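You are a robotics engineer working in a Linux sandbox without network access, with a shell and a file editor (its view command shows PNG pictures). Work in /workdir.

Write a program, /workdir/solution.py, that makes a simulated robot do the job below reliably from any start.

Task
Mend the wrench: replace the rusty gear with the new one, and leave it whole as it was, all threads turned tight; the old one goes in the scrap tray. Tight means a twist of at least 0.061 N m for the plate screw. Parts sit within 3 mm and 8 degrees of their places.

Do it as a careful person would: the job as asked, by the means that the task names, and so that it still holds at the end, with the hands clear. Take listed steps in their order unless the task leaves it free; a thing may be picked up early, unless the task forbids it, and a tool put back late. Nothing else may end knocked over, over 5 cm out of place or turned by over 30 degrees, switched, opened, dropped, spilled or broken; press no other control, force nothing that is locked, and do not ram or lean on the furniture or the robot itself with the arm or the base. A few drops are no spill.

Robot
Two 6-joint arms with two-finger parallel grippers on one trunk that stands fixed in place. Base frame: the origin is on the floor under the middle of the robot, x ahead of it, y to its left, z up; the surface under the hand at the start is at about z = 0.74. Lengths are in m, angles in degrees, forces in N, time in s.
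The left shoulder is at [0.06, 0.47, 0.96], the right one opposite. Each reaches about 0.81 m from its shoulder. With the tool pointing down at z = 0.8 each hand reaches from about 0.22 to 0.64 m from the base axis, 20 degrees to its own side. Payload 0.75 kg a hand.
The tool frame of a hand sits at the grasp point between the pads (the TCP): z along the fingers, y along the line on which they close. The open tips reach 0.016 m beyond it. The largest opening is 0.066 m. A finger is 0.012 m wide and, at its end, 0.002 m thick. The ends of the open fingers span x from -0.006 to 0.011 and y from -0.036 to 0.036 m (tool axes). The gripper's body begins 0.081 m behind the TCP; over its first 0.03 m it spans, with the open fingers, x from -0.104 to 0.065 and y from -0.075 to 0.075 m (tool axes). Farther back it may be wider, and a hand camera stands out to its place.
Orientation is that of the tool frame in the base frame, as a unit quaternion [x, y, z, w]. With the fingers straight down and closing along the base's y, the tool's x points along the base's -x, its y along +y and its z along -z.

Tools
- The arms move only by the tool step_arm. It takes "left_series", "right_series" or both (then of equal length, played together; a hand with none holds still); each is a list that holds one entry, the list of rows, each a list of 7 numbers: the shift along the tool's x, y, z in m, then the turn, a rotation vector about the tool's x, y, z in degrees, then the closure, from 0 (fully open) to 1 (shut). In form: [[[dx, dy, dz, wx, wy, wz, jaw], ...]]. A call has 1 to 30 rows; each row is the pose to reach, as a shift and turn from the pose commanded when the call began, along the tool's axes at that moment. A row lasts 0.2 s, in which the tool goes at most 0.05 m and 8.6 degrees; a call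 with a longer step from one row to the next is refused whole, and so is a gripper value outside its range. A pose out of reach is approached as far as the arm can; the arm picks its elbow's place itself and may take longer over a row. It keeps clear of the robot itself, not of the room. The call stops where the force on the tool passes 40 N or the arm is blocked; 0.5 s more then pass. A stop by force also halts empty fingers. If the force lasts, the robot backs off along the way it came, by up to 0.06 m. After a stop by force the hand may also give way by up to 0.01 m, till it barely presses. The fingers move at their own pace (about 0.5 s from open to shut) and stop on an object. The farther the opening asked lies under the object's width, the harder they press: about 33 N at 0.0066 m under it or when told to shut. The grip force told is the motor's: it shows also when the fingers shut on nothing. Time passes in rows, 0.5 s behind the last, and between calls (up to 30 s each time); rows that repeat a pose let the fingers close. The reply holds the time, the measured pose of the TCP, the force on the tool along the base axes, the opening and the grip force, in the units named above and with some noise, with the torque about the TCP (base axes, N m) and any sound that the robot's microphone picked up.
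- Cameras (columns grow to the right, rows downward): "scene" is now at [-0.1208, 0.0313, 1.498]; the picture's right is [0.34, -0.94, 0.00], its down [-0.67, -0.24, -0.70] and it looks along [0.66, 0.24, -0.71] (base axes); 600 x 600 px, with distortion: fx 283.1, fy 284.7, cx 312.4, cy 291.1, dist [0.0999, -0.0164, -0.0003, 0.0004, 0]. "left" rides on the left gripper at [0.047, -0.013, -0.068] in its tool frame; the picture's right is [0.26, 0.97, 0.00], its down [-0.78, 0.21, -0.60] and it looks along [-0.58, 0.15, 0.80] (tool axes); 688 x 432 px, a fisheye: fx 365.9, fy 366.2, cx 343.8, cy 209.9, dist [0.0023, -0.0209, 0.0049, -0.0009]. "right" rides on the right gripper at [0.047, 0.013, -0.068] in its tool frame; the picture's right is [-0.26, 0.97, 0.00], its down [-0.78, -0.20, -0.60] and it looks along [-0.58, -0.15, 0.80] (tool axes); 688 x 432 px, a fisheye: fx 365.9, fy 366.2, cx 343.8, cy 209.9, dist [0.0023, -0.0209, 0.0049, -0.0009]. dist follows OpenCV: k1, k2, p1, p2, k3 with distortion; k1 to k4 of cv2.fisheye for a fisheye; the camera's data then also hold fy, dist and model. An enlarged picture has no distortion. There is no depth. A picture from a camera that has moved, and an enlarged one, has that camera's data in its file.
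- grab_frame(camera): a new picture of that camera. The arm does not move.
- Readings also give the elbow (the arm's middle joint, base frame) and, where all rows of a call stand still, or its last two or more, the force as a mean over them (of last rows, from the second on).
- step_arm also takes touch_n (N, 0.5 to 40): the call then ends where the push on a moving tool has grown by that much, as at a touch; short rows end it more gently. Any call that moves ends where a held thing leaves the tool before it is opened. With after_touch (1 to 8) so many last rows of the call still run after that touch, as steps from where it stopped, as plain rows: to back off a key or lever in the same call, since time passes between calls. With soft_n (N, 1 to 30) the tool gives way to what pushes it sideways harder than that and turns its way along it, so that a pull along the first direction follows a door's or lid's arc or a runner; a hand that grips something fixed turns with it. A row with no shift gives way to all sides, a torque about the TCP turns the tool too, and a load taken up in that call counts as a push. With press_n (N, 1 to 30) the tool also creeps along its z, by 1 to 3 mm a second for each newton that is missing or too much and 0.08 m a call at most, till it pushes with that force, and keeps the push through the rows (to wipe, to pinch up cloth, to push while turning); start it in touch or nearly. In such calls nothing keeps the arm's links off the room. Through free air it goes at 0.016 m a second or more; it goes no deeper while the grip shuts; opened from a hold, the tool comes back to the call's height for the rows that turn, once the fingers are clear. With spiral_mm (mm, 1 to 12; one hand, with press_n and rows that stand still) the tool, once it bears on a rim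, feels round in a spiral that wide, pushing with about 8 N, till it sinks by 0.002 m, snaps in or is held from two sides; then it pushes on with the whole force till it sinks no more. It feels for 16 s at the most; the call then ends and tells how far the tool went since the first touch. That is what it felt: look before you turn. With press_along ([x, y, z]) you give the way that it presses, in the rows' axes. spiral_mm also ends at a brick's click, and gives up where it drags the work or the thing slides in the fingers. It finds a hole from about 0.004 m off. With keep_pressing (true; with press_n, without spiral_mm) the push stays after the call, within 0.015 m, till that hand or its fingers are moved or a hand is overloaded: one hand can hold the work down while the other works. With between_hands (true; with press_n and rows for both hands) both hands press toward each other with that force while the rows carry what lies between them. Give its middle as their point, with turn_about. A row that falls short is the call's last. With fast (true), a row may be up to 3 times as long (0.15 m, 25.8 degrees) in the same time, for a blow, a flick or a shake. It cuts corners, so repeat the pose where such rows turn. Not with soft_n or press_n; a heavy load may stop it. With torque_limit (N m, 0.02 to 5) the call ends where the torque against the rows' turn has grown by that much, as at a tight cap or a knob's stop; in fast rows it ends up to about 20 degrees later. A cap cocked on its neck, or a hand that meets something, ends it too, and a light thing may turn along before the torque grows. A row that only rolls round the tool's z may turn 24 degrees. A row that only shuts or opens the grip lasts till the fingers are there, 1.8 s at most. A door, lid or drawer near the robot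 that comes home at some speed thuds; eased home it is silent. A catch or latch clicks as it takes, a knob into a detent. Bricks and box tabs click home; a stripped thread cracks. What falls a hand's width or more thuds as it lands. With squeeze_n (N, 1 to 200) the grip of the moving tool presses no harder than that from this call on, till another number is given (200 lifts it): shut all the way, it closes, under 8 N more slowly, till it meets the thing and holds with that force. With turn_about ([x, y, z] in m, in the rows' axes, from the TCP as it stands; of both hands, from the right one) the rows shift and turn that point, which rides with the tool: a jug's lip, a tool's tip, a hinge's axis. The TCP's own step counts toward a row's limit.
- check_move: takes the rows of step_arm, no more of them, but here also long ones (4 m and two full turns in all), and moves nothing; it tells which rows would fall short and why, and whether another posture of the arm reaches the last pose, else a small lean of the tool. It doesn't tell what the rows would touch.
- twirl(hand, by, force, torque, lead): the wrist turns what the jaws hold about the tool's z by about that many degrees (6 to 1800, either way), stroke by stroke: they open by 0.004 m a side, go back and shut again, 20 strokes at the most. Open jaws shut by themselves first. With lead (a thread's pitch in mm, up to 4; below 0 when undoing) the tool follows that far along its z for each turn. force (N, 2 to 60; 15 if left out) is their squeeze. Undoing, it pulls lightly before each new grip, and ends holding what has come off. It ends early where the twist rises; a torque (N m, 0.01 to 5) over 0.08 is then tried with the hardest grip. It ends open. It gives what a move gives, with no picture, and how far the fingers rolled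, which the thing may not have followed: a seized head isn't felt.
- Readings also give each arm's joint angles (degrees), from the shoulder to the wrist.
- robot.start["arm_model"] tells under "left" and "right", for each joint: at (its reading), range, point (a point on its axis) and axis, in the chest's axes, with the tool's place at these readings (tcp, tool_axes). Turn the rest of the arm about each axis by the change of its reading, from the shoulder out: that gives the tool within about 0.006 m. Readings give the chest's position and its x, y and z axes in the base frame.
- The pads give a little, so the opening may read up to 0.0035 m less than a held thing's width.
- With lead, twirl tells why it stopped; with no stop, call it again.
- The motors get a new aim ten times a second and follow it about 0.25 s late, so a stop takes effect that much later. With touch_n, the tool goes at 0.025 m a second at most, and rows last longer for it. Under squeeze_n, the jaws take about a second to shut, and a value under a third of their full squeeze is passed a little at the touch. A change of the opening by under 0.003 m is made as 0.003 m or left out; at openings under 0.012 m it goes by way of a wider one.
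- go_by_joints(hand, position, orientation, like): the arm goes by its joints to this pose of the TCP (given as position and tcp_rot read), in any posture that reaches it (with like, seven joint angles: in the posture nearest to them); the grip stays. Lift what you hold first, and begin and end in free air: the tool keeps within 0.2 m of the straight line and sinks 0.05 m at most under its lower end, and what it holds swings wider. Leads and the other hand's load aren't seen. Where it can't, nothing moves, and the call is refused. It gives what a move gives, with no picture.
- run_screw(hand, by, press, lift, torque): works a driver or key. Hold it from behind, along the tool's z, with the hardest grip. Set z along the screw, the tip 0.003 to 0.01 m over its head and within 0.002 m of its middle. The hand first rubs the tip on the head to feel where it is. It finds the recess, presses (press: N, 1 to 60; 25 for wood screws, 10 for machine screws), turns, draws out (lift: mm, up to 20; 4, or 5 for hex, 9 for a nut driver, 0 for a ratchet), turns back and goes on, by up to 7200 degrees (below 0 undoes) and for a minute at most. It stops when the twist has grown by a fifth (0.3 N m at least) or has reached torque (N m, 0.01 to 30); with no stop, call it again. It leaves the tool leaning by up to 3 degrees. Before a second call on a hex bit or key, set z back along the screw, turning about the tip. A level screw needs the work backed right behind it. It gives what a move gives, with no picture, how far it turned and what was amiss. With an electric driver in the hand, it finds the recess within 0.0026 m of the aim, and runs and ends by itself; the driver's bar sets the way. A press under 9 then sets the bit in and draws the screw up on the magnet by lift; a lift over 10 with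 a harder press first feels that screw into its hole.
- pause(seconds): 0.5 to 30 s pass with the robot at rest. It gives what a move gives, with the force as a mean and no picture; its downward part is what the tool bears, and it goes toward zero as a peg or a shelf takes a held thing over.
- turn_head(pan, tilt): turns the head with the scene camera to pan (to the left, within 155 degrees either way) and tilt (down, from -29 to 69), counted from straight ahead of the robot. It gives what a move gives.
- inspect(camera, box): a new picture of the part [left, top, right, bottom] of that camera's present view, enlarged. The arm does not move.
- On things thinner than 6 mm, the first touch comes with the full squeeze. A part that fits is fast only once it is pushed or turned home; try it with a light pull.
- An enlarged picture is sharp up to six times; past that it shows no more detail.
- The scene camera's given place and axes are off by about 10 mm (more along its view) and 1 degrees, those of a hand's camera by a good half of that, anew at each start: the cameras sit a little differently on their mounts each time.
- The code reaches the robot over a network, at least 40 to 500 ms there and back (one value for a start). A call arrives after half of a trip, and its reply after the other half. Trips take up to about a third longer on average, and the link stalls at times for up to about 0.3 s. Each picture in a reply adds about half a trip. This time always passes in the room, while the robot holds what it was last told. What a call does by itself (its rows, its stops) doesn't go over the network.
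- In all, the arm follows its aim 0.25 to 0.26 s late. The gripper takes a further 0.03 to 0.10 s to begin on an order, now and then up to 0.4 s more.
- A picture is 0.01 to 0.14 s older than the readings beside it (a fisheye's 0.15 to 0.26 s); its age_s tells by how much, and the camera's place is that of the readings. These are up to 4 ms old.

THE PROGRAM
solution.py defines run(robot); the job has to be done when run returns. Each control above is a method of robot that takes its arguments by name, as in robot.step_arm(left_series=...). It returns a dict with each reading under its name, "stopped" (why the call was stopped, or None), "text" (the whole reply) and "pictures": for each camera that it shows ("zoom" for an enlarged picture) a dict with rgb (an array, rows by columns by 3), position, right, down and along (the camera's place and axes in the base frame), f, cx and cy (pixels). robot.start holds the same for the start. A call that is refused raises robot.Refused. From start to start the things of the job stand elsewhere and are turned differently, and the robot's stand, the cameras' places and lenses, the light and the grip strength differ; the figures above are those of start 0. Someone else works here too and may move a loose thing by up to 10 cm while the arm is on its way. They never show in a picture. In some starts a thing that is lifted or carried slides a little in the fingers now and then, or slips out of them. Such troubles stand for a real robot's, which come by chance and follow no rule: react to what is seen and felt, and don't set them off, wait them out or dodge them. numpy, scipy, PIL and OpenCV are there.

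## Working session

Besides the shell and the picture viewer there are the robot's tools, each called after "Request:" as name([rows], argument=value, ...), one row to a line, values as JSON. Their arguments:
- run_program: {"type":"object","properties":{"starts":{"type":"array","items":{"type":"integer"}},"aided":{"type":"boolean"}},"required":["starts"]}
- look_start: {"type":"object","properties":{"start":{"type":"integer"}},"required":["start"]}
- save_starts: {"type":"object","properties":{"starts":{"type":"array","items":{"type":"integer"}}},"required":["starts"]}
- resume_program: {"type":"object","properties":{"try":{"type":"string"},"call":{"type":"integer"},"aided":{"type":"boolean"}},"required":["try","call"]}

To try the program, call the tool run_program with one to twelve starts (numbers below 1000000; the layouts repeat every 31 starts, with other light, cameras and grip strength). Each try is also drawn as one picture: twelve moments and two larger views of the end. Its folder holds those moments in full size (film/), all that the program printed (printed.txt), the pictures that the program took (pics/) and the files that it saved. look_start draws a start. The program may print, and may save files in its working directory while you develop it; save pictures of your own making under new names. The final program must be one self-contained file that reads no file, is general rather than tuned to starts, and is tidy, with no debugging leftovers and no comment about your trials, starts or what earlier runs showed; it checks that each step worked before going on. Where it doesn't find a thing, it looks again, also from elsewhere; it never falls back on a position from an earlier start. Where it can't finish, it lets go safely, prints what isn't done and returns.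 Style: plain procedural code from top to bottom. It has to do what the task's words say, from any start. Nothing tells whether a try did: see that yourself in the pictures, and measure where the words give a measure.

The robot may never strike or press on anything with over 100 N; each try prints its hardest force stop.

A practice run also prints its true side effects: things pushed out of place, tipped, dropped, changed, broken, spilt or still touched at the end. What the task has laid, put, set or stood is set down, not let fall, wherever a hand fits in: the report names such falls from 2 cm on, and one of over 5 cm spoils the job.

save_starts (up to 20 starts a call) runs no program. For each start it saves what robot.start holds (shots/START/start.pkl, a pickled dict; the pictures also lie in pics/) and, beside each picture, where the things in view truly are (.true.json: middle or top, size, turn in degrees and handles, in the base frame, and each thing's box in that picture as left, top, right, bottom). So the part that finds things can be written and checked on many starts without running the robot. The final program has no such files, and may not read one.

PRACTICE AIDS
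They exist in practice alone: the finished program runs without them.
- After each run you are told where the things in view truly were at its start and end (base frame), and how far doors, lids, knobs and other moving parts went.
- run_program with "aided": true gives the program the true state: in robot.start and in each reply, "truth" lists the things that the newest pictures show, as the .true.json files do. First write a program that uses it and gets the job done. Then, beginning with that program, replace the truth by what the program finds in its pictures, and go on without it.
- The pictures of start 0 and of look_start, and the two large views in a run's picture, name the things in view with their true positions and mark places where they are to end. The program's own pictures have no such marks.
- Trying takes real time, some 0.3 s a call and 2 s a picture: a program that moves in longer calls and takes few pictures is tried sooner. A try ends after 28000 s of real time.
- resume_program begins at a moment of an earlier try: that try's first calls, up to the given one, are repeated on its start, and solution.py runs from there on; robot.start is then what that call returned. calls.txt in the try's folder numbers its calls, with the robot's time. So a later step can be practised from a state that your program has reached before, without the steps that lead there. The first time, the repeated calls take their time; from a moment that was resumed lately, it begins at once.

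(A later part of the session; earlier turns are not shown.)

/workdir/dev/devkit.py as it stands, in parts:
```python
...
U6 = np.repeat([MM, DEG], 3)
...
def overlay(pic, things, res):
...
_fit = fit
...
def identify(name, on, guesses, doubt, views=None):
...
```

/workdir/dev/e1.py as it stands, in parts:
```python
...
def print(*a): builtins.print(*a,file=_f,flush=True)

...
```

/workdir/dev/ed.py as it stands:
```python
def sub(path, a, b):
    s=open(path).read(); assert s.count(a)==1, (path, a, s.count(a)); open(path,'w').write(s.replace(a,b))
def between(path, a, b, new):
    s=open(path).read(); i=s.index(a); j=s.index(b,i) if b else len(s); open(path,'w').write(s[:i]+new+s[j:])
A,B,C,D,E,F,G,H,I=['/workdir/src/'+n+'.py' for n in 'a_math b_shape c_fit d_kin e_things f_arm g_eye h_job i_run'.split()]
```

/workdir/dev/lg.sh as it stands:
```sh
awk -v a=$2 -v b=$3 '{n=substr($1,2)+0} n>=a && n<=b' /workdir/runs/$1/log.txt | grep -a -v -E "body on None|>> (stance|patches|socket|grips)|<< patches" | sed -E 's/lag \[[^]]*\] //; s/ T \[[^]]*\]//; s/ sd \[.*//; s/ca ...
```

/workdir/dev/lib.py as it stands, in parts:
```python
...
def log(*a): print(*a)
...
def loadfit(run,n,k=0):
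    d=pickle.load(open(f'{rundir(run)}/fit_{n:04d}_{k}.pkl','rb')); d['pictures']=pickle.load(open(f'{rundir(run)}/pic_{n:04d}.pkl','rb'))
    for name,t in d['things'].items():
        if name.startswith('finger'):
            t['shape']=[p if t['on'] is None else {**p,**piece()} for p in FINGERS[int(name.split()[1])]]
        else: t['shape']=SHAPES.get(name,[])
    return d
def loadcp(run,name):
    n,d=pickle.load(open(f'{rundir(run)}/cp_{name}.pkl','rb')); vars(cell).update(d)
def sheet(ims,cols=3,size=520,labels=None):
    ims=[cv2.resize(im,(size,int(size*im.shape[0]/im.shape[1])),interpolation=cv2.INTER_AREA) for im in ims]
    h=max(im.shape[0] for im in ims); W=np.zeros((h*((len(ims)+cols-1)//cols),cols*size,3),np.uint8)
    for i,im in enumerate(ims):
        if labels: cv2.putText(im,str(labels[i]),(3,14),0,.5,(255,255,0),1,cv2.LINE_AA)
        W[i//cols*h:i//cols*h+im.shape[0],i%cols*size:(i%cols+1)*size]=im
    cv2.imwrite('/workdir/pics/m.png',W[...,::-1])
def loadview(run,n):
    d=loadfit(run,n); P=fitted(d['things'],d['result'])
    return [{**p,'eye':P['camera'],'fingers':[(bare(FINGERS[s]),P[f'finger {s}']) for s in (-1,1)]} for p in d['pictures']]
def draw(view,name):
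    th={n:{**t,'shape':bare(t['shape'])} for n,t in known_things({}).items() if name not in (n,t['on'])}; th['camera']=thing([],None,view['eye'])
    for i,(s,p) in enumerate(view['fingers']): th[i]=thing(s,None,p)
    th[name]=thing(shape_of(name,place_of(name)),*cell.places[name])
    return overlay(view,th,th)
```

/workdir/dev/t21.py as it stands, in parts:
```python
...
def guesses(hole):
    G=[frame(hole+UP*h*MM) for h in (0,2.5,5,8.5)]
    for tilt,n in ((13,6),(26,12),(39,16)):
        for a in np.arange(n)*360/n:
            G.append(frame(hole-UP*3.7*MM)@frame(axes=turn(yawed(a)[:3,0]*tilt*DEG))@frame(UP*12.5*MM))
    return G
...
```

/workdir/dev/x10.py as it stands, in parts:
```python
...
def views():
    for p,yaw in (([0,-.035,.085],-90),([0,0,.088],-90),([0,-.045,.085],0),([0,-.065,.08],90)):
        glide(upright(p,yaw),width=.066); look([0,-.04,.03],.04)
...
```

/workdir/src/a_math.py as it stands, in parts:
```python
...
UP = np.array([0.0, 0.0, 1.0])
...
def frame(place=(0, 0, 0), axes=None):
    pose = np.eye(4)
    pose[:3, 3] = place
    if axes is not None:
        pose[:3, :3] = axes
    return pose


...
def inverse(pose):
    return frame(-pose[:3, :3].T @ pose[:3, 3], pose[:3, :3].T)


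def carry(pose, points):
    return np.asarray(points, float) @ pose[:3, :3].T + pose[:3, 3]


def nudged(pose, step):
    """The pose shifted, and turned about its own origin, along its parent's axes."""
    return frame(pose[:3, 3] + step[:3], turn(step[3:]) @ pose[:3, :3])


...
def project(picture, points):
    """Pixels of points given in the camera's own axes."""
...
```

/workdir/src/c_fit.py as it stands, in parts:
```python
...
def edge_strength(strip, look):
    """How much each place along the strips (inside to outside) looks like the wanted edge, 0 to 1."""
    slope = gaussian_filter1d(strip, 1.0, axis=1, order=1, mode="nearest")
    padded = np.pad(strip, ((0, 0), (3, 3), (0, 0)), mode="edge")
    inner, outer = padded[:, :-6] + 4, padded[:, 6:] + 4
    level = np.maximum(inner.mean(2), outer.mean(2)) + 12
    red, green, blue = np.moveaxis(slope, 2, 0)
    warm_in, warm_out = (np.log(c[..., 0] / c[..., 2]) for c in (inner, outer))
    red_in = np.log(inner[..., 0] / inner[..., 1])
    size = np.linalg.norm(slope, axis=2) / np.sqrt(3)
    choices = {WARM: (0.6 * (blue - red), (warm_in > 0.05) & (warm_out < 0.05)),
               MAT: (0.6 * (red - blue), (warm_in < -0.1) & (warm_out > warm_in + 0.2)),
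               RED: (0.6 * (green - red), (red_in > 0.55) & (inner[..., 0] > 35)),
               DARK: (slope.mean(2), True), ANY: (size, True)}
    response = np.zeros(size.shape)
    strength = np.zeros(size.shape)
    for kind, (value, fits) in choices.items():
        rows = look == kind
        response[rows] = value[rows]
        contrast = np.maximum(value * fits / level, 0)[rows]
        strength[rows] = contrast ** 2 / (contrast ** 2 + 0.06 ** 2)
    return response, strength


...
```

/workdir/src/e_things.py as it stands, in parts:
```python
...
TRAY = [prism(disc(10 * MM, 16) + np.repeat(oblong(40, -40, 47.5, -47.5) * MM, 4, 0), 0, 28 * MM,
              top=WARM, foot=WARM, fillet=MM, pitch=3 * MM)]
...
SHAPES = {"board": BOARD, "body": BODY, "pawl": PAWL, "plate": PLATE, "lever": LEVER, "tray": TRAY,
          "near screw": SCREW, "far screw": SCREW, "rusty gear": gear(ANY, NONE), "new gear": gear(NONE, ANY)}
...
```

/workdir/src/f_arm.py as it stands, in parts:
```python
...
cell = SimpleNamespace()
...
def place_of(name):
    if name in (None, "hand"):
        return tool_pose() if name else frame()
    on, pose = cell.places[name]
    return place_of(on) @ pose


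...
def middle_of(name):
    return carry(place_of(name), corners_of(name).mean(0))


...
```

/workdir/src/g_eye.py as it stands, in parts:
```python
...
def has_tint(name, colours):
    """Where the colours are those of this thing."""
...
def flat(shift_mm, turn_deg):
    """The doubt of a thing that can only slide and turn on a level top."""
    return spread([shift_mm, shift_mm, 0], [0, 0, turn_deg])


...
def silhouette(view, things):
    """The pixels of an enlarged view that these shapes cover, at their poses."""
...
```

```bash
cd /workdir && cat > dev/st.sh <<'EOF'
for d in /workdir/runs/$1_start*; do r=$(basename $d); echo -n "$r: "; python3 /workdir/dev/sm.py $r | tr -d '\n' | sed -E 's/ (tray|NEW|OLD|plate|lever)<[^>]*>//g; s/ [A-Za-z]+\?(<[^>]*>)?/?/g; s/ (near|far)<([^,]*),[^>]*>/ \2/g; s/ hand<[^>]*>/h/g; s/ \[[0-9]+\](release|pull_off|find_ball|park|scrap)\([A-Za-z]*\)//g; s/ =[a-z]+ t[0-9.]+/ |/g; s/ F1[0-9]//g; s/drive_home//g; s/take//g; s/ STOP\[slip\]X/S/g'; echo; done
EOF
sh dev/st.sh 040
```

```text
040_start11:  | [26](lever) POPh | [88](plate) 4.1 4.0uuuuuuuuuuuuuuuuuuuuuu 8.6 8.9h | [353](OLD)h | [404](NEW) [452]seat(NEW)h | [489](plate) [516]seat(plate)h | 9.1 9.0 [553](near)ddddXdddddXddXdS T9 T13 [738](far)dddddXddddXdX T13 T8 4.0 3.8 | [912](lever) [935]seat(lever)h SNAP F20 |
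040_start12:  | [26](lever) POPh | [87](plate) 3.9 3.9uuuuuuuuuuuXuuuuuuuuuuuu 8.8 8.8uu 8.9 8.9h | [381](OLD)?????h | [445](NEW) [482]seat(NEW)h | [519](plate) [544]seat(plate)h | 10 8.8 [590]stand_up(near) 10 8.9 [612]stand_up(near) 12 8.9 [631]stand_up(near) 8.9 9.0 [652](near)dddddddddXdX T11 T11 [803](far)dddddddddXdX T13 T8 4.0 4.1 | [960](lever) [986]seat(lever)h SNAP |
040_start15:  | [26](lever) POPh | [90](plate) 3.9 3.9uuuuuuuuuuuuuuuuuuuuuuuu 8.6 8.7h | [383](OLD)h | [429](NEW) !h [486](NEW)???????? [562]seat(NEW)h | [595](plate) [621]seat(plate)h | 8.9 10 [661]stand_up(far) 8.9 8.8 [686](near)ddddddddddXdX T12 T12 [853](far)ddddddddddXdX T13 T10 3.8 3.9 | [1044](lever) [1076]seat(lever)h SNAP |
040_start16:  | [26](lever) POPh | [89](plate) 4.0 3.9uuuuuuuuuuuuuuuuuuuuuuu 8.7 8.8h | [374](OLD)h | [424](NEW) [458]seat(NEW)h | [497](plate) [522]seat(plate)h | 10 8.6 [559]stand_up(near) 8.7 8.7 [577](near)dXddddddddXdX T8 T7 [724](far)dXdddddddddXdX T11 T8 4.0 3.9 | [899](lever) [925]seat(lever)h F20 SNAP F22 |
040_start17:  | [26](lever) POPh | [84](plate) 3.9 3.8uuuuuuuuuuuuuuuuuuuuuuuu 8.7 8.7h | [374](OLD)h !scraph [432](OLD)h !scraph [522](OLD)h !scraph [576](OLD)h !scraph [631](OLD)??h !scraph [712](OLD)h | [765](NEW) [809]seat(NEW)h | [843](plate) [868]seat(plate)h | 8.9 8.4 [906](near)dddddddddXdS T15 T14 [1062](far)dddddddddddXdS T13 T10 3.6 3.6 | [1248](lever) [1273]seat(lever)h SNAP |
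040_start18:  | [26](lever) POPh | [87](plate) 4.0 4.0uuuuuuuuuuuuuuuuuuuuuu 8.7 8.7h | [344](OLD)h | [421](NEW) [457]seat(NEW)h | [485](plate) [508]seat(plate) STOP[slip] [511](plate)?????? [549]seat(plate)h | 8.8 11 [591]stand_up(far) 8.8 8.8 [612](near)ddddddddddXdS T14 T11 [789](far)ddddddddddXddXdX T8 T12 4.0 4.0 | [990](lever) [1013]seat(lever)h SNAP |
040_start19:  | [26](lever) POPh | [83](plate) 4.2 4.0uuuuuuuuuuuuuuuuuuuuuu 8.9 8.8h | [352](OLD)h | [405](NEW) [443]seat(NEW)h | [477](plate) [502]seat(plate)h | 8.9 8.8 [549](near)ddXddddddddXddXdX T8 T14 [726](far)ddXdddddddXdS T15 T15 4.0 4.0 | [903](lever) [931]seat(lever)h SNAP |
040_start3:  | [26](lever) POPh | [84](plate) 4.0 3.9uuuuuuuuuuuuuuuuuuuuuuu 8.8 8.7h | [352](OLD)h | [403](NEW) [440]seat(NEW)h | [482](plate) [508]seat(plate)h | 8.8 8.8 [556](near)ddddddddXddddXdX T15 T7 [728](far)dddddddddddXdX T9 T8 4.0 3.8 | [904](lever) [930]seat(lever)hh SNAP |
040_start4:  | [26](lever) POPh | [84](plate) 4.2 4.2uuuuuuuuuuuuuuuuuuuuuu 9.0 8.9h | [364](OLD)h | [412](NEW) !h [461](NEW) [491]seat(NEW)h | [523](plate) [549]seat(plate)h | 8.8 8.7 [594](near)dddddddddXdS T13 T14 [758](far)ddddddddddXdX T11 T15 4.1 4.0 | [932](lever) [960]seat(lever)h SNAP |
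040_start5:  | [26](lever)? POPh | [91](plate) 4.2 4.0uuuuuuuuuuuuuuuuuuuuuu 8.8 9.0h | [353](OLD)h | [405](NEW) [441]seat(NEW)h | [472](plate) [495]seat(plate)h | 8.7 9.8 [542]stand_up(far) 8.8 8.8 [561](near)dddddddddXdX T13 T13 [712](far)dddddddddXddSdX T13 T10 4.2 4.1 | [907](lever) [931]seat(lever)h SNAP F21 |
040_start7:  | [26](lever)? POPh | [91](plate) 4.1 4.0uuuuuuuuuuuuuuuuuuuuuu 9.0 9.0h | [379](OLD)h | [431](NEW) [466]seat(NEW)h | [499](plate) [525]seat(plate)h | 8.9 8.9 [570](near)dXddddddddddXdX T10 T8 [747](far)ddddddddddXdX T16 T10 4.3 4.2 | [928](lever) [955]seat(lever)h SNAP |
040_start8:  | [26](lever) POPh | [85](plate) 4.0 3.9uuuuuuuuuuuuuuuuuuuuuuu 8.9 8.8h | [340](OLD)h | [392](NEW) [435]seat(NEW)h | [467](plate) [494]seat(plate)h | 8.9 9.0 [536](near)ddddddddddXdS T11 T9 [697](far)dddddddddddXddXd T13 T16 3.7 3.6 | [897](lever) [923]seat(lever)h SNAP F21 |
```

```bash
cd /workdir && python3 dev/sm.py 040_start17 374 770; sh dev/lg.sh 040_start17 398 422 170
```

```text
 =plate t690.0
 [374]take(OLD) tray<75,215;100%> NEW<-70,138;93%> [405]scrap(OLD) hand<-0.6,-55,-1.2,-1.0> !scrap [414]park(OLD) hand<-0.5,-55,-1.1,-1.0> [429]release(OLD) [432]take(OLD) tray<75,215;100%> NEW<-70,138;92%> OLD<-0.0,100;61%> tray<75,215;100%> NEW<-70,138;92%> OLD<0.2,101;60%> [500]scrap(OLD) hand<-1.4,-55,-0.2,-0.2> !scrap [508]park(OLD) hand<-1.4,-55,-0.2,-0.1> [519]release(OLD) [522]take(OLD) tray<75,215;100%> NEW<-70,138;94%> OLD<1.2,99;62%> [554]scrap(OLD) hand<-2.3,-55,-0.1,-0.2> !scrap [562]park(OLD) hand<-2.3,-55,-0.0,-0.0> [573]release(OLD) [576]take(OLD) tray<75,215;100%> NEW<-70,138;93%> OLD<0.6,99;70%> [608]scrap(OLD) hand<-2.1,-54,0.1,-0.2> !scrap [616]park(OLD) hand<-2.1,-54,0.2,0.0> [628]release(OLD) [631]take(OLD) tray<75,215;100%> NEW<-70,138;94%> OLD?<20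,55;9%> OLD?<-0.3,0.5,6.0,0.7,1.5,15;76%> OLD<-28,184;73%> [687]scrap(OLD) hand<-2.4,-53,0.0,0.5> !scrap [695]park(OLD) hand<-2.5,-53,0.1,0.7> [709]release(OLD) [712]take(OLD) tray<75,215;100%> NEW<-70,138;93%> OLD<0.1,100;72%> [745]scrap(OLD) hand<-0.8,-54,-0.6,-0.6> [762]release(OLD) =rusty t1258.4
 [765]take(NEW) tray<75,215;100%>
[398] set_jaws tool [ -0.77 -0.17 60.19 0.56 0.21 -89.7 ] F [0.82, -1.42, 2.26] w 0.0187 33.7
[398] >> draw_off rusty gear False 
[399] steer miss [ 0.4 0.3 38.4] tool [ -1.05 -0.4 61.33 0.51 0.29 -89.6 ] F [7.88, -9.07, -9.4] w 0.0187 33.0
[400] steer miss [ 0.3 0.3 31.5] tool [ -1.15 -0.34 68.28 0.38 0.17 -89.7 ] F [5.51, -7.09, -9.43] w 0.0187 32.5
[401] steer miss [-0.1 -0.2 22.8] tool [ -1.04 0.22 76.89 0.34 -0.12 -89.6 ] F [6.9, -8.41, -7.89] w 0.0187 32.9
[402] steer miss [ 2.5 -3.3 17.2] tool [ -3.09 2.81 82.54 0.93 0.36 -89.6 ] F [1.6, -1.94, -8.31] w 0.0187 32.7
[403] steer miss [ 0.8 -1.2 8.2] tool [ -2.05 1.32 91.58 0.27 -0.25 -89.6 ] F [4.05, -5.39, -7.88] w 0.0187 32.5
[404] steer miss [ 1.7 -2.5 2.5] tool [ -2.84 2.52 97.24 0.41 -0.15 -89.8 ] F [-0.05, -0.53, -9.21] w 0.0187 32.7
[405] steer miss [ 0.3 -0.8 -2.2] tool [ -1.71 1.27 101.99 -0.11 -0.49 -89.7 ] F [0.04, -1.06, -8.29] w 0.0187 32.5
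[405] << draw_off True
[405] << take True
[405] >> scrap rusty gear 
[406] follow miss [-0.1 -0.8 -0.8] tool [ -1.68 2.2 109.36 -0.27 -0.59 -89.6 ] F [1.0, -1.6, -8.5] w 0.0187 33.1
[408] follow miss [ 0.2 3.2 -2.3] tool [ 76.02 212.94 99.09 -0.89 0.12 0.2 ] F [7.6, -2.9, -4.2] w 0.0187 32.6
[411] fit 0.1s board 44%/34 rusty gear 78%/117
[411] rusty gear on hand [ -0.57 0.06 -54.77 -1.18 -1.04 89.84]
[414] fit 0.1s board 85%/17 rusty gear 79%/110 tray 53%/89
[414] tray on None [ 74.95 215.32 0.5 0.07 -0.14 179.98]
[414] << scrap False
[414] >> park rusty gear 
[414] << stance [ 0. 100. 0.03 -0.07 0.07 90. ]
[415] follow miss [-0. 1.7 -1.9] tool [ 1.64 98.38 70.66 -0.13 1.09 -0.1 ] F [-7.2, 7.4, -1.0] w 0.0187 33.0
[418] fit 0.1s board 90%/100 body 76%/65 pawl 77%/22 rusty gear 74%/120
[418] rusty gear on hand [ -0.49 0.14 -54.88 -1.15 -1.04 89.7 ]
[418] << stance [ 0. 100. 0.03 -0.06 0.06 89.6 ]
[418] >> set_down rusty gear 
[419] steer miss [-2. 2.7 -8.4] tool [ 3.26 97.5 67.26 -0.37 0.78 -0. ] F [-2.64, 3.59, -0.58] w 0.0187 32.6
[420] steer miss [ 0.6 1. -2. ] tool [ 1.3 98.69 60.84 0.18 1.47 0. ] F [-5.9, 5.21, -1.09] w 0.0187 33.0
[421] steer miss [ 0.1 0.9 -0.9] tool [ 1.75 98.77 59.8 0.16 1.37 0. ] F [-4.82, 4.17, -0.87] w 0.0187 33.3
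[422] steer miss [-1.1 2.1 -0.8] tool [ 2.72 97.84 59.69 -0.07 1.14 0. ] F [-1.28, 1.3, -0.44] w 0.0187 33.5
```

```bash
cd /workdir && python3 dev/sm.py 040_start12 381 445; python3 dev/sm.py 040_start15 429 590; python3 dev/sm.py 040_start18 485 590; cat dev/lib.py
```

```text
 =plate t667.0
 [381]take(OLD) tray<75,215;100%> NEW?<140,-42;1%> NEW?<141,-42;0%> NEW?<140,-42;0%> NEW?<140,-43;0%> NEW?<-0.1,-0.2,5.9,0.4,-0.2,-30;80%> NEW<65,87;88%> [424]scrap(OLD) hand<-2.2,-54,0.2,-0.4> [442]release(OLD) =rusty t761.0
 [445]take(NEW)
 =rusty t803.5
 [429]take(NEW) tray<76,215;100%> NEW<90,-40;86%> [442]find_ball(NEW) !take [471]park(NEW) hand<3.4,-52,-0.1,-8.2> [482]release(NEW) [486]take(NEW) tray<75,215;100%> NEW?<-17,55;9%> NEW?<-49,50;0%> NEW?<-50,51;0%> NEW?<-0.4,0.2,6.0,-0.6,-0.0,-30;40%> NEW?<-33,305;7%> NEW?<-8.3,285;3%> NEW?<-21,294;8%> NEW?<-0.3,0.1,6.0,0.0,0.0,-30;0%> NEW<75,54;84%> [537]find_ball(NEW) [562]seat(NEW) hand<-1.1,-54,-1.1,0.1> [587]release(NEW)
 =gear t741.5
 [485]take(plate) tray<75,215;97%> plate<-87,225;92%> [508]seat(plate) STOP[slip] [511]take(plate) tray<75,215;96%> plate?<-38,106;5%> plate? plate?<-40,109;5%> plate?<-49,147;27%> plate?<-42,108;4%> plate?<-52,148;39%> plate<-50,145,8.0,-0.0,0.1,-60;92%> [549]seat(plate) hand<-2.1,-22,0.3,0.1> [574]release(plate) =covered t884.8

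import sys,pickle,json,time,glob
for f in sorted(glob.glob('/workdir/src/*.py')): exec(compile(open(f).read(),f,'exec'))
import os; os.chdir('/tmp'); exec(open('/workdir/dev/devkit.py').read()); os.chdir('/workdir')
sys.path.insert(0,'/workdir/dev')
from geo import save,tile,dots,loadpic
np.set_printoptions(precision=2, suppress=True, linewidth=200)
def log(*a): print(*a)
DEV.verbose=False
DEV.keep=False
def oldfit(run,n): return pickle.load(open(glob.glob(f'/workdir/runs/{run}*/fit_{n:04d}.pkl')[0],'rb'))
def rect(pic,cam,pose,z,x0,x1,y0,y1,res=.1,step=5):
    P=grid(x0*MM,x1*MM,y0*MM,y1*MM,z*MM,res*MM)
    uv=project(pic,carry(inverse(cam)@pose,P)).astype(np.float32)
    im=cv2.remap((255*(pic['rgb']/255.)**.6).astype(np.uint8),uv,None,cv2.INTER_CUBIC)
    for x in range(int(np.ceil(x0/step))*step,int(x1),step):
        for y in range(int(np.ceil(y0/step))*step,int(y1),step):
            dots(im,[np.array([(y-y0)/res,(x-x0)/res])],(255,255,0) if x==0 or y%25==0 else (0,255,0),1)
    return im

def rundir(run): return glob.glob(f'/workdir/runs/{run}' if '_' in run else f'/workdir/runs/{run}_*')[0]
def loadfit(run,n,k=0):
    d=pickle.load(open(f'{rundir(run)}/fit_{n:04d}_{k}.pkl','rb')); d['pictures']=pickle.load(open(f'{rundir(run)}/pic_{n:04d}.pkl','rb'))
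    for name,t in d['things'].items():
        if name.startswith('finger'):
            t['shape']=[p if t['on'] is None else {**p,**piece()} for p in FINGERS[int(name.split()[1])]]
        else: t['shape']=SHAPES.get(name,[])
    return d
def loadcp(run,name):
    n,d=pickle.load(open(f'{rundir(run)}/cp_{name}.pkl','rb')); vars(cell).update(d)
def sheet(ims,cols=3,size=520,labels=None):
    ims=[cv2.resize(im,(size,int(size*im.shape[0]/im.shape[1])),interpolation=cv2.INTER_AREA) for im in ims]
    h=max(im.shape[0] for im in ims); W=np.zeros((h*((len(ims)+cols-1)//cols),cols*size,3),np.uint8)
    for i,im in enumerate(ims):
        if labels: cv2.putText(im,str(labels[i]),(3,14),0,.5,(255,255,0),1,cv2.LINE_AA)
        W[i//cols*h:i//cols*h+im.shape[0],i%cols*size:(i%cols+1)*size]=im
    cv2.imwrite('/workdir/pics/m.png',W[...,::-1])
def loadview(run,n):
    d=loadfit(run,n); P=fitted(d['things'],d['result'])
    return [{**p,'eye':P['camera'],'fingers':[(bare(FINGERS[s]),P[f'finger {s}']) for s in (-1,1)]} for p in d['pictures']]
def draw(view,name):
    th={n:{**t,'shape':bare(t['shape'])} for n,t in known_things({}).items() if name not in (n,t['on'])}; th['camera']=thing([],None,view['eye'])
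    for i,(s,p) in enumerate(view['fingers']): th[i]=thing(s,None,p)
    th[name]=thing(shape_of(name,place_of(name)),*cell.places[name])
    return overlay(view,th,th)
```

```bash
cd /workdir && grep -a -h -E "fit .*tray" runs/04{0,}*/log.txt runs/038*/log.txt | sed -E 's/.*tray //' | tr '\n' ' '; cat > dev/t65.py <<'EOF'
exec(open('/workdir/dev/lib.py').read())
ims=[]
for run,n in (('040_start17',414),):
    d=loadfit(run,n)
    ims+=[overlay(p,d['things'],d['result']) for p in d['pictures']]
sheet(ims,2,700)
EOF
python3 dev/t65.py; sh dev/lg.sh 040_start17 432 480 170 | grep -a -E "fit|identify|on None"
```

```text
68%/180 100%/108 81%/102 59%/141 53%/89 53%/86 53%/84 52%/82 47%/78 55%/84 83%/140 80%/156 68%/146 88%/141 60%/128 100%/151 100%/137 68%/180 100%/108 81%/102 59%/141 53%/89 53%/86 53%/84 52%/82 47%/78 55%/84 83%/140 80%/156 68%/146 88%/141 60%/128 100%/151 100%/137 83%/123 67%/156 98%/165 100%/105 71%/155 100%/107 [437] fit 0.0s board 98%/89
[437] identify tray True 1 guesses 0.0s [0] [66.] [ 75.19 215.39 0.44 -0.11 0.06 -179.98] 100%/110
[441] fit 0.1s board 82%/393
[441] identify new gear True 12 guesses 0.1s [1 2 0 3] [106. 43. 40. 35.] [-70.16 138. 0. 0. 0. 7.31] 92%/203
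[445] fit 0.1s board 85%/142 body 96%/75 pawl 83%/30
[449] fit 0.1s board 87%/431 body 97%/198 pawl 56%/23
[449] identify rusty gear True 12 guesses 0.2s [ 0 11 1 3] [ 30. -6. -16. -21.] [ -0.03 100.28 0. 0. 0. 0.57] 61%/138
[453] fit 0.1s board 86%/259 body 95%/149 pawl 58%/24 rusty gear 83%/120
[453] rusty gear on None [ -0.03 100.29 0. 0. 0. 0.15]
[474] fit 0.0s board 96%/89
[474] identify tray True 1 guesses 0.0s [0] [67.] [ 75.16 215.38 0.42 -0.11 0.03 -179.98] 100%/111
[478] fit 0.1s board 82%/386
[478] identify new gear True 12 guesses 0.1s [1 2 0 3] [107. 46. 43. 34.] [-70.18 138.01 0. 0. 0. 7.31] 92%/203
```

View /workdir/pics/m.png

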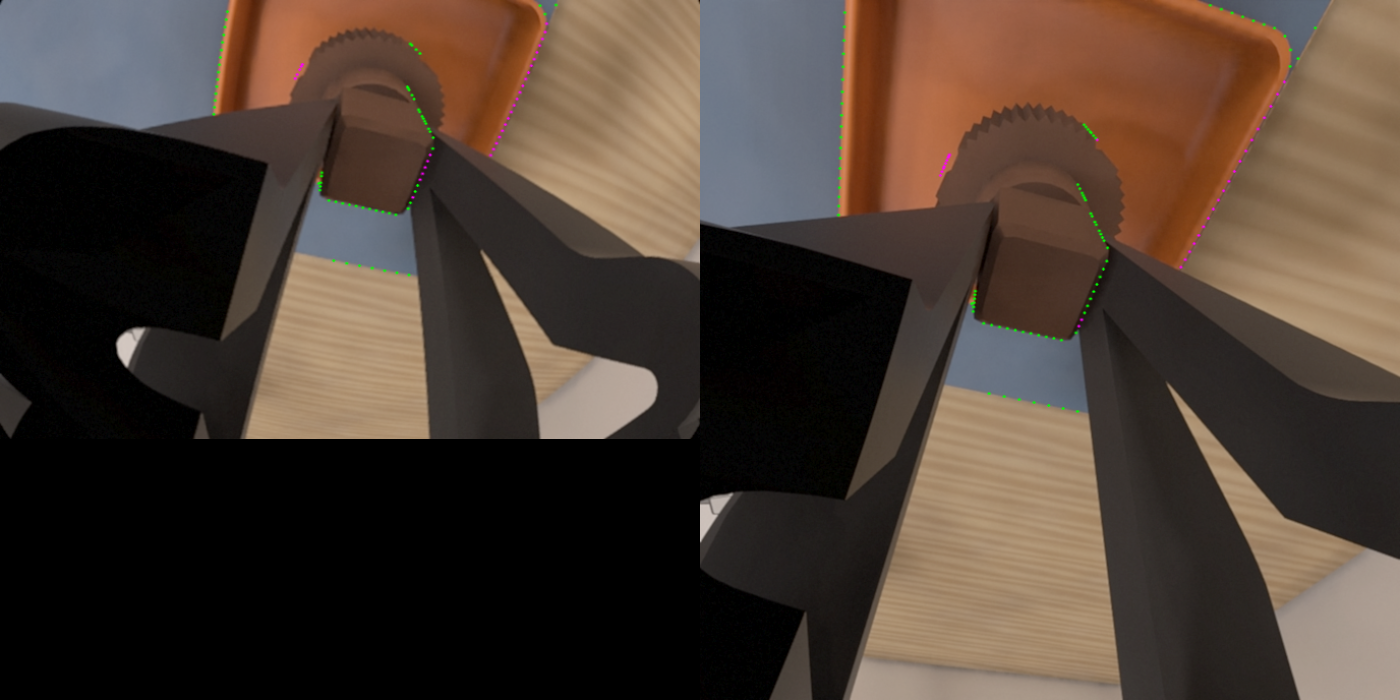

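```bash
cd /workdir && python3 - <<'EOF'
import sys; sys.path.insert(0,'/workdir/dev')
from ed import *
sub(C,"(warm_in > 0.05) & (warm_out < 0.05))","(warm_in > 0.05) & (warm_out < np.maximum(warm_in - 0.5, 0.05)))")
EOF
cat > dev/t65.py <<'EOF'
exec(open('/workdir/dev/lib.py').read())
import re,collections
S=collections.defaultdict(list); out=[]
for d in sorted(glob.glob('runs/03[678]_*')+glob.glob('runs/035_*')+glob.glob('runs/040_*')):
    run=d[5:]
    for l in open(d+'/log.txt',errors='ignore'):
        m=re.match(r'\[(\d+)\] fit .*tray (\d+)',l)
        if m:
            f=loadfit(run,int(m[1])); r=_fit(f['pictures'],f['things']); out.append('%s>%d'%(m[2],100*r['tray']['share']))
        m=re.match(r'\[(\d+)\] identify (tray|new gear|rusty gear|lever|plate) (True|False) (\d+) guesses.*\[([^\]]*)\] (\d+)%/(\d+)',l)
        if m and int(m[6])>45:
            name=m[2]; p=np.array(m[5].split(),float)*U6; pose=nudged(frame(),p)
            v=loadview(run,int(m[1]))[-1]
            mask=silhouette(v,[(SHAPES[name],pose)])&~silhouette(v,v['fingers'])
            sh=has_tint(name,v['rgb'][::4,::4]+3.)[mask[::4,::4]].mean()
            S[name,m[3],int(m[4])>20].append((round(100*sh),int(m[6]),int(m[7]),run[:3]+run[9:],int(m[1])))
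print(*out)
for k,v in S.items(): print(k,len(v),'low tint',sorted(v)[:4],'\n     low share',sorted(v,key=lambda t:t[1])[:3],'\n     few',sorted(v,key=lambda t:t[2])[:2])
EOF
python3 dev/t65.py;  sh dev/lg.sh 040_start17 453 470 170
```

```text
[453] fit 0.1s board 86%/259 body 95%/149 pawl 58%/24 rusty gear 83%/120
[453] rusty gear on None [ -0.03 100.29 0. 0. 0. 0.15]
[454] steer miss [ -0.2 0.7 -31.6] tool [ 0.16 97.5 85.65 0.43 -0.14 -89.9 ] F [-6.89, 6.18, 0.74] w 0.0306 0.0
[455] steer miss [ -0.1 1.1 -21. ] tool [ 0.13 97.03 74.96 0.64 0.26 -89.9 ] F [-4.8, 4.06, 1.69] w 0.0306 0.0
[456] steer miss [ 0.2 1.2 -11.6] tool [ -0.04 96.85 65.63 0.88 0.53 -90. ] F [-3.2, 2.54, 2.46] w 0.0306 0.1
[457] steer miss [-1.1 2. -7.8] tool [ 1.09 96.14 61.83 0.56 0.14 -89.9 ] F [0.84, -1.19, 3.1] w 0.0306 0.1
[458] steer miss [ 0.4 0.9 -3.6] tool [ -0.27 97.13 57.63 0.86 0.48 -89.9 ] F [0.96, -1.23, 2.78] w 0.0306 0.2
[459] steer miss [ 1.2 -0.5 -0.7] tool [ -1.05 98.55 54.72 0.9 0.51 -89.9 ] F [1.21, -1.34, 2.89] w 0.0306 0.1
[460] steer miss [ 1. -0.8 0.6] tool [ -0.86 98.87 53.42 0.81 0.45 -89.8 ] F [1.49, -1.8, 2.82] w 0.0306 0.1
[461] steer miss [ 0.8 -0.7 0.6] tool [ -0.73 98.76 53.43 0.75 0.39 -89.8 ] F [0.7, -1.08, 2.83] w 0.0306 0.1
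[462] steer miss [ 2. -1.5 4.5] tool [ -1.98 99.61 49.5 0.54 0.14 -89.8 ] F [2.85, -2.7, 1.43] w 0.0306 0.0
[463] steer miss [-0.1 -0.6 5.8] tool [ -0.05 98.92 48.18 -0.01 -0.42 -89.8 ] F [2.69, -3.0, -0.04] w 0.0306 0.1
[464] set_jaws tool [ -0.07 99.6 48.34 0.15 -0.37 -89.8 ] F [0.56, -1.13, 0.11] w 0.0252 32.6
[465] set_jaws tool [ -0.17 99.41 48.35 0.08 -0.31 -89.7 ] F [1.13, -1.22, -0.06] w 0.0303 0.1
[466] steer miss [ 1. -1.3 28.5] tool [ -0.2 97.22 57.15 -0.67 -0.52 -89.5 ] F [0.3, -1.02, -4.76] w 0.0303 0.2
[467] steer miss [-1.1 0.3 19.2] tool [ 1.74 95.79 66.47 -1.15 -1.07 -89.5 ] F [0.07, -0.75, -4.82] w 0.0303 0.0
[468] steer miss [ 1.3 -1. 12.3] tool [ -0.58 97.07 73.33 -0.99 -0.64 -89.5 ] F [0.36, -0.64, -4.75] w 0.0303 0.1
[469] steer miss [-0.5 0.8 4.4] tool [ 1.17 95.29 81.25 -1.22 -0.96 -89.6 ] F [-0.97, 0.42, -5.31] w 0.0303 0.0
[470] steer miss [-0.5 0.7 -1.4] tool [ 1.26 95.4 87.1 -1.1 -0.73 -89.5 ] F [-0.54, 0.41, -5.02] w 0.0303 0.1
[470] >> find tray {'sides': 1}
[470] >> make_out tray 1 /workdir/dev/t65.py:15: RuntimeWarning: Mean of empty slice.
  sh=has_tint(name,v['rgb'][::4,::4]+3.)[mask[::4,::4]].mean()
numpy/_core/_methods.py:144: RuntimeWarning: invalid value encountered in scalar divide
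  ret = ret.dtype.type(ret / rcount)
Traceback (most recent call last):
  File "/workdir/dev/t65.py", line 16, in <module>
    S[name,m[3],int(m[4])>20].append((round(100*sh),int(m[6]),int(m[7]),run[:3]+run[9:],int(m[1])))
                                      ~~~~~^^^^^^^^
ValueError: cannot convert float NaN to integer
```

```bash
cd /workdir && sed -i 's/sh=has_tint(name,v\[.rgb.\]\[::4,::4\]+3.)\[mask\[::4,::4\]\].mean()/sh=np.r_[has_tint(name,v["rgb"][::4,::4]+3.)[mask[::4,::4]],0].mean()/' dev/t65.py && python3 dev/t65.py; grep -a -E "^\[4(5[7-9]|6[0-4])\] (steer|set)" runs/040_start17/log.txt | sed -E 's/ +/ /g' | cut -c1-170
```

```text
83>100 67>100 98>98 100>100 71>100 100>100 68>98 100>100 81>100 59>100 53>100 53>100 53>100 52>100 47>100 55>100 83>100 80>100 68>100 88>100 60>100 100>100 100>100
('tray', 'True', False) 176 low tint [(13, 71, 120, '03639', 1569), (37, 95, 134, '04011', 916), (38, 95, 127, '04011', 409), (38, 96, 129, '04011', 493)] 
     low share [(77, 60, 123, '03639', 522), (40, 64, 114, '03639', 792), (40, 68, 119, '03639', 944)] 
     few [(79, 100, 104, '04017', 717), (78, 100, 107, '04017', 636)]
('new gear', 'True', False) 119 low tint [(61, 92, 387, '0386', 407), (62, 91, 193, '0386', 358), (63, 90, 194, '0386', 317), (63, 91, 192, '0386', 34)] 
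     low share [(80, 77, 192, '0405', 318), (81, 81, 195, '0405', 363), (70, 81, 394, '0405', 418)] 
     few [(66, 93, 173, '03810', 34), (67, 98, 178, '03810', 330)]
('lever', 'True', False) 29 low tint [(23, 64, 150, '0353', 307), (24, 82, 135, '04015', 1056), (29, 82, 134, '0353', 353), (46, 81, 137, '04011', 924)] 
     low share [(23, 64, 150, '0353', 307), (89, 76, 128, '0353', 151), (82, 78, 128, '0353', 96)] 
     few [(82, 78, 128, '0353', 96), (89, 76, 128, '0353', 151)]
('lever', 'True', True) 6 low tint [(88, 88, 266, '0353', 510), (90, 84, 243, '0353', 1159), (94, 92, 263, '0353', 955), (95, 90, 267, '0353', 213)] 
     low share [(90, 84, 243, '0353', 1159), (88, 88, 266, '0353', 510), (95, 90, 267, '0353', 213)] 
     few [(90, 84, 243, '0353', 1159), (96, 93, 261, '0353', 253)]
('lever', 'False', False) 3 low tint [(61, 57, 35, '0353', 707), (65, 48, 137, '0353', 565), (66, 47, 142, '0353', 1015)] 
     low share [(66, 47, 142, '0353', 1015), (65, 48, 137, '0353', 565), (61, 57, 35, '0353', 707)] 
     few [(61, 57, 35, '0353', 707), (65, 48, 137, '0353', 565)]
('lever', 'False', True) 1 low tint [(97, 53, 246, '0353', 695)] 
     low share [(97, 53, 246, '0353', 695)] 
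     few [(97, 53, 246, '0353', 695)]
('new gear', 'False', False) 1 low tint [(13, 51, 183, '03639', 332)] 
     low share [(13, 51, 183, '03639', 332)] 
     few [(13, 51, 183, '03639', 332)]
('rusty gear', 'True', False) 9 low tint [(87, 72, 144, '03639', 514), (87, 78, 149, '03639', 771), (87, 79, 144, '03639', 402), (92, 60, 138, '04017', 486)] 
     low share [(92, 60, 138, '04017', 486), (92, 61, 138, '04017', 449), (92, 62, 143, '04017', 539)] 
     few [(93, 72, 129, '04017', 729), (92, 61, 138, '04017', 449)]
('rusty gear', 'True', True) 4 low tint [(0, 90, 40, '03639', 543), (77, 79, 349, '03639', 719), (85, 79, 313, '03639', 607), (89, 96, 304, '03639', 463)] 
     low share [(85, 79, 313, '03639', 607), (77, 79, 349, '03639', 719), (0, 90, 40, '03639', 543)] 
     few [(0, 90, 40, '03639', 543), (89, 96, 304, '03639', 463)]
('tray', 'False', False) 6 low tint [(40, 55, 124, '03639', 1565), (48, 56, 102, '03639', 659), (74, 55, 111, '03639', 663), (75, 49, 123, '0405', 30)] 
     low share [(75, 49, 123, '0405', 30), (75, 54, 117, '03639', 655), (75, 54, 117, '03639', 655)] 
     few [(48, 56, 102, '03639', 659), (74, 55, 111, '03639', 663)]
('new gear', 'True', True) 2 low tint [(51, 90, 233, '03639', 1067), (75, 90, 307, '03639', 1291)] 
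     low share [(51, 90, 233, '03639', 1067), (75, 90, 307, '03639', 1291)] 
     few [(51, 90, 233, '03639', 1067), (75, 90, 307, '03639', 1291)]
('plate', 'True', False) 28 low tint [(6, 66, 494, '03639', 1407), (7, 79, 497, '03810', 607), (7, 82, 497, '0404', 535), (7, 85, 490, '04015', 607)] 
     low share [(6, 66, 494, '03639', 1407), (52, 69, 46, '03639', 1603), (7, 79, 497, '03810', 607)] 
     few [(52, 69, 46, '03639', 1603), (50, 91, 329, '03735', 807)]
('plate', 'True', True) 6 low tint [(71, 91, 861, '03735', 696), (84, 73, 914, '03639', 1444), (87, 92, 943, '04018', 533), (91, 88, 445, '03735', 781)] 
     low share [(84, 73, 914, '03639', 1444), (91, 88, 445, '03735', 781), (93, 91, 935, '03735', 554)] 
     few [(91, 88, 445, '03735', 781), (71, 91, 861, '03735', 696)]
('plate', 'False', False) 2 low tint [(73, 90, 18, '03735', 696), (75, 65, 16, '03735', 691)] 
     low share [(75, 65, 16, '03735', 691), (73, 90, 18, '03735', 696)] 
     few [(75, 65, 16, '03735', 691), (73, 90, 18, '03735', 696)]
('new gear', 'False', True) 2 low tint [(10, 80, 55, '04012', 403), (88, 54, 505, '0381', 328)] 
     low share [(88, 54, 505, '0381', 328), (10, 80, 55, '04012', 403)] 
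     few [(10, 80, 55, '04012', 403), (88, 54, 505, '0381', 328)]
('rusty gear', 'False', True) 1 low tint [(0, 76, 21, '04017', 657)] 
     low share [(0, 76, 21, '04017', 657)] 
     few [(0, 76, 21, '04017', 657)]
[457] steer miss [-1.1 2. -7.8] t 812.0 tool [ 1.09 96.14 61.83 0.56 0.14 -89.9 ] lag [-0.1 0.09 0.9 -0.1 -0.03 0.22] F [0.84, -1.19, 3.1] T [0.06, 0.1, 0.01] w 0.0306 0.
[458] steer miss [ 0.4 0.9 -3.6] t 813.5 tool [ -0.27 97.13 57.63 0.86 0.48 -89.9 ] lag [-0.2 -0.09 1.16 -0.07 -0.32 0.18] F [0.96, -1.23, 2.78] T [-0.01, -0.01, -0.02] w
[459] steer miss [ 1.2 -0.5 -0.7] t 815.0 tool [ -1.05 98.55 54.72 0.9 0.51 -89.9 ] lag [-0.22 -0.03 1.07 -0.1 -0.36 0.24] F [1.21, -1.34, 2.89] T [0.05, 0.08, -0.07] w 0
[460] steer miss [ 1. -0.8 0.6] t 816.4 tool [ -0.86 98.87 53.42 0.81 0.45 -89.8 ] lag [-0.22 -0.15 1.15 -0.03 -0.6 0.09] F [1.49, -1.8, 2.82] T [0.12, 0.06, -0.08] w 0.0
[461] steer miss [ 0.8 -0.7 0.6] t 817.9 tool [ -0.73 98.76 53.43 0.75 0.39 -89.8 ] lag [-0.27 -0.24 1.31 0.08 -0.83 -0.03] F [0.7, -1.08, 2.83] T [0.1, 0.07, -0.07] w 0.
[462] steer miss [ 2. -1.5 4.5] t 819.4 tool [ -1.98 99.61 49.5 0.54 0.14 -89.8 ] lag [-0.32 -0.34 0.6 0.11 0.21 -0.11] F [2.85, -2.7, 1.43] T [0.1, 0.04, -0.03] w 0.0306
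[463] steer miss [-0.1 -0.6 5.8] t 820.9 tool [ -0.05 98.92 48.18 -0.01 -0.42 -89.8 ] lag [-0.25 -0.33 0.26 0.02 0.25 0.09] F [2.69, -3.0, -0.04] T [0.07, 0.0, 0.07] w 0.
[464] set_jaws t 822.1 tool [ -0.07 99.6 48.34 0.15 -0.37 -89.8 ] lag [-0.23 -0.32 0.28 0.14 0.08 -0.02] F [0.56, -1.13, 0.11] T [-0.1, -0.06, -0.1] w 0.0252 32.6
```

```bash
cd /workdir && for d in runs/038_* runs/040_*; do grep -a -B4 -A1 -i "heard: .*snap" $d/log.txt | grep -a steer | sed -E 's/.*miss \[ *([-0-9.]+) +([-0-9.]+) +([-0-9.]+) *\].* F \[[^,]*,[^,]*, ([-0-9]+)[^]]*\].*/z\3 F\4/' | tr '\n' ' '; echo -n " || pop: ";  grep -a -B2 -A1 -i "heard: .*pop" $d/log.txt | grep -a steer | sed -E 's/.*miss \[ *([-0-9.]+) +([-0-9.]+) +([-0-9.]+) *\].* F \[[^,]*,[^,]*, ([-0-9]+)[^]]*\].*/z\3 F\4/' | tr '\n' ' '; echo $d; done; grep -a -h -o "heard: [^']*" runs/0{3,4}*/log.txt | sort | uniq -c
cat > dev/t66.py <<'EOF'
exec(open('/workdir/dev/lib.py').read())
import re
ims=[]
for d in sorted(glob.glob('runs/038_*')+glob.glob('runs/040_*')):
    run=d[5:]; L=open(d+'/log.txt',errors='ignore').read(); L=L[L.index('===== rusty'):]
    n=int(re.search(r'\[(\d+)\] identify tray',L)[1]); loadcp(run,'rusty'); cell.views=loadview(run,n)
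    name='rusty gear'; P=place_of(name)
    _log=log; log=lambda *a: print(run,*a[2:3],*a[-2:],end=' | ')
    identify(name,None,[P],flat(1,2),cell.views[-1:]); v=cell.views[-1]
    mask=silhouette(v,[(SHAPES[name],P)])&~silhouette(v,v['fingers'])
    tr=silhouette(v,[(TRAY,place_of('tray'))])&~silhouette(v,v['fingers'])&~mask
    t=has_tint(name,v['rgb']+3.); print('%.2f tray %.2f'%(t[mask].mean(),t[tr].mean()))
    ims.append(draw(v,name))
sheet(ims[:6],3,450)
EOF
python3 dev/t66.py
```

```text
z-1.2 F14 z-0.9 F15 z-0.9 F17 z-0.7 F19 z0.4 F20  || pop: z-0.7 F-16 z-0.7 F-18 z-22.8 F-5 runs/038_start1
z-0.5 F6 z-0.6 F7 z-0.5 F10 z-0.4 F12 z0.5 F14  || pop: z-0. F-5 z-0. F-10 z-5.6 F-6 runs/038_start10
z-0.1 F12 z0. F14 z0.2 F17 z0.6 F19 z1.5 F20  || pop: z-0.5 F-8 z-0.7 F-11 z-4.4 F-8 runs/038_start13
z-0.4 F10 z-0.4 F12 z-0.4 F14 z-0.4 F17 z0.7 F19  || pop: z0.1 F-3 z-0.3 F-6 z-4. F-6 runs/038_start14
z-0.7 F11 z-0.6 F13 z-0.5 F15 z-0.4 F16 z0.2 F17  || pop: z-0.4 F-3 z-0.5 F-6 z-2.7 F-7 runs/038_start2
z-0.4 F9 z-0.2 F12 z-0.3 F13 z-0.1 F16 z0.8 F19  || pop: z-0.5 F-9 z-0.5 F-9 z-6.9 F-5 runs/038_start6
z-0.8 F12 z-0.7 F15 z-0.7 F16 z-0.6 F18 z0.4 F20  || pop: z-0.9 F-15 z-0.9 F-16 z-22.7 F-4 runs/040_start11
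z-0. F9 z-0. F12 z0.1 F12 z0.2 F15 z1.1 F17  || pop: z-0.3 F-8 z-0.3 F-13 z-5.1 F-7 runs/040_start12
z-0.6 F11 z-0.5 F12 z-0.4 F16 z-0.1 F19 z0.8 F18  || pop: z-0.7 F-13 z-0.9 F-15 z-6.9 F-6 runs/040_start15
z-0.5 F13 z-0.5 F15 z-0.4 F17 z-0.3 F19 z0.7 F22  || pop: z-0.4 F-14 z-0.5 F-19 z-29.7 F-4 runs/040_start16
z-0.8 F8 z-0.9 F10 z-0.7 F12 z-0.7 F15 z0. F17  || pop: z0.1 F-12 z0.1 F-14 z-14.6 F-6 runs/040_start17
z-0.9 F9 z-0.6 F9 z-0.4 F12 z0.1 F16 z0.7 F17  || pop: z-0.6 F-13 z-0.8 F-18 z-19.3 F-4 runs/040_start18
z-1.2 F12 z-1.2 F14 z-1.1 F16 z-1. F18 z-0. F19  || pop: z-0.1 F-3 z-0.1 F-8 z-2.1 F-8 runs/040_start19
z0.1 F9 z0.2 F12 z0.3 F15 z0.3 F17 z1.1 F18  || pop: z-0.7 F-13 z-0.6 F-15 z-7.1 F-10 runs/040_start3
z-0.6 F11 z-0.7 F11 z-0.6 F13 z-0.4 F16 z0.5 F18  || pop: z-0. F-3 z-0.1 F-7 z-5.6 F-4 runs/040_start4
z-0.1 F12 z-0. F14 z0. F16 z0.3 F18 z1.3 F20  || pop: z-0.7 F-14 z-0.8 F-17 z-22.8 F-9 runs/040_start5
z-1.4 F6 z-1.3 F9 z-1.2 F11 z-1. F13 z0.4 F16  || pop: z-0.3 F-8 z-0.2 F-8 z-4.1 F-6 runs/040_start7
z-0.4 F13 z-0.2 F16 z-0.1 F18 z-0. F19 z0.8 F21  || pop: z-0.6 F-10 z-0.6 F-13 z-6.3 F-10 runs/040_start8
     45 heard: pop
     25 heard: snap
038_start1 True [ 75.33 214.27   4.44   0.     0.    90.12] 68%/58 | 0.94 tray 0.53
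038_start10 True [ 76.3  214.62   4.78   0.     0.    89.89] 74%/59 | 0.97 tray 0.51
038_start13 False [ 75.51 214.33   4.59   0.     0.    89.8 ] 58%/72 | 0.96 tray 0.53
038_start14 True [ 64.31 188.22   4.5    0.     0.    89.93] 74%/58 | 0.76 tray 0.46
038_start2 True [ 75.51 215.39   4.41   0.     0.    90.35] 67%/59 | 0.96 tray 0.49
038_start6 True [ 75.27 215.63   4.54   0.     0.    90.02] 65%/66 | 0.97 tray 0.60
040_start11 True [ 75.54 214.59   4.64   0.     0.    90.14] 67%/62 | 0.92 tray 0.55
040_start12 False [ 74.66 214.93   4.59   0.     0.    90.06] 56%/67 | 0.93 tray 0.47
040_start15 False [ 76.2  214.75   4.36   0.     0.    90.45] 56%/57 | 0.86 tray 0.56
040_start16 True [ 74.   215.11   4.54   0.     0.    90.01] 70%/57 | 0.94 tray 0.55
040_start17 True [ 76.71 213.95   4.74   0.     0.    89.92] 66%/56 | 0.99 tray 0.62
040_start18 False [ 75.05 215.28   4.65   0.     0.    90.5 ] 54%/71 | 0.97 tray 0.54
040_start19 True [ 75.7  214.54   4.25   0.     0.    90.25] 72%/58 | 0.97 tray 0.53
040_start3 True [ 75.74 214.93   4.61   0.     0.    90.21] 75%/57 | 0.98 tray 0.53
040_start4 True [ 75.42 215.32   4.64   0.     0.    90.21] 67%/58 | 0.96 tray 0.51
040_start5 False [ 76.06 213.7    4.28   0.     0.    90.35] 52%/68 | 0.98 tray 0.55
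040_start7 True [ 75.92 214.42   4.53   0.     0.    90.34] 67%/58 | 0.95 tray 0.47
040_start8 True [ 76.08 213.93   4.59   0.     0.    90.47] 63%/58 | 0.97 tray 0.52
```

```bash
cd /workdir && cat > dev/t67.py <<'EOF'
exec(open('/workdir/dev/lib.py').read())
ims=[]
def crop(v,name,r=.045):
    im=draw(v,name); c=carry(inverse(v['eye']),middle_of(name)+UP*.008); u=project(v,c).astype(int); h=int(v['f']*r/np.linalg.norm(c))
    return im[max(u[1]-h,0):u[1]+h,max(u[0]-h,0):u[0]+h]
name='rusty gear'
for run,n,P in (('040_start17',449,frame([0,.1003,0])),('040_start17',445,frame([0,.1003,0])),('040_start5',410,None)):
    loadcp(run,'rusty')
    import re
    if P is None:
        L=open('runs/'+run+'/log.txt',errors='ignore').read(); L=L[L.index('===== rusty'):]; n=int(re.search(r'\[(\d+)\] identify tray',L)[1])
    else: cell.places[name]=(None,P)
    v=loadview(run,n)[-1]; identify(name,None,[place_of(name)],flat(1,2),[v]); ims.append(crop(v,name))
sheet(ims,3,520)
EOF
python3 dev/t67.py
```

```text
identify rusty gear False 1 guesses 0.0s [0] [12.] [ -0.04 100.35   0.     0.     0.     0.35] 57%/70
identify rusty gear True 1 guesses 0.0s [0] [16.] [ -0.05 100.29   0.     0.     0.    -0.44] 63%/66
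identify rusty gear False 1 guesses 0.0s [0] [9.] [ 76.06 213.7    4.28   0.     0.    90.35] 52%/68
```

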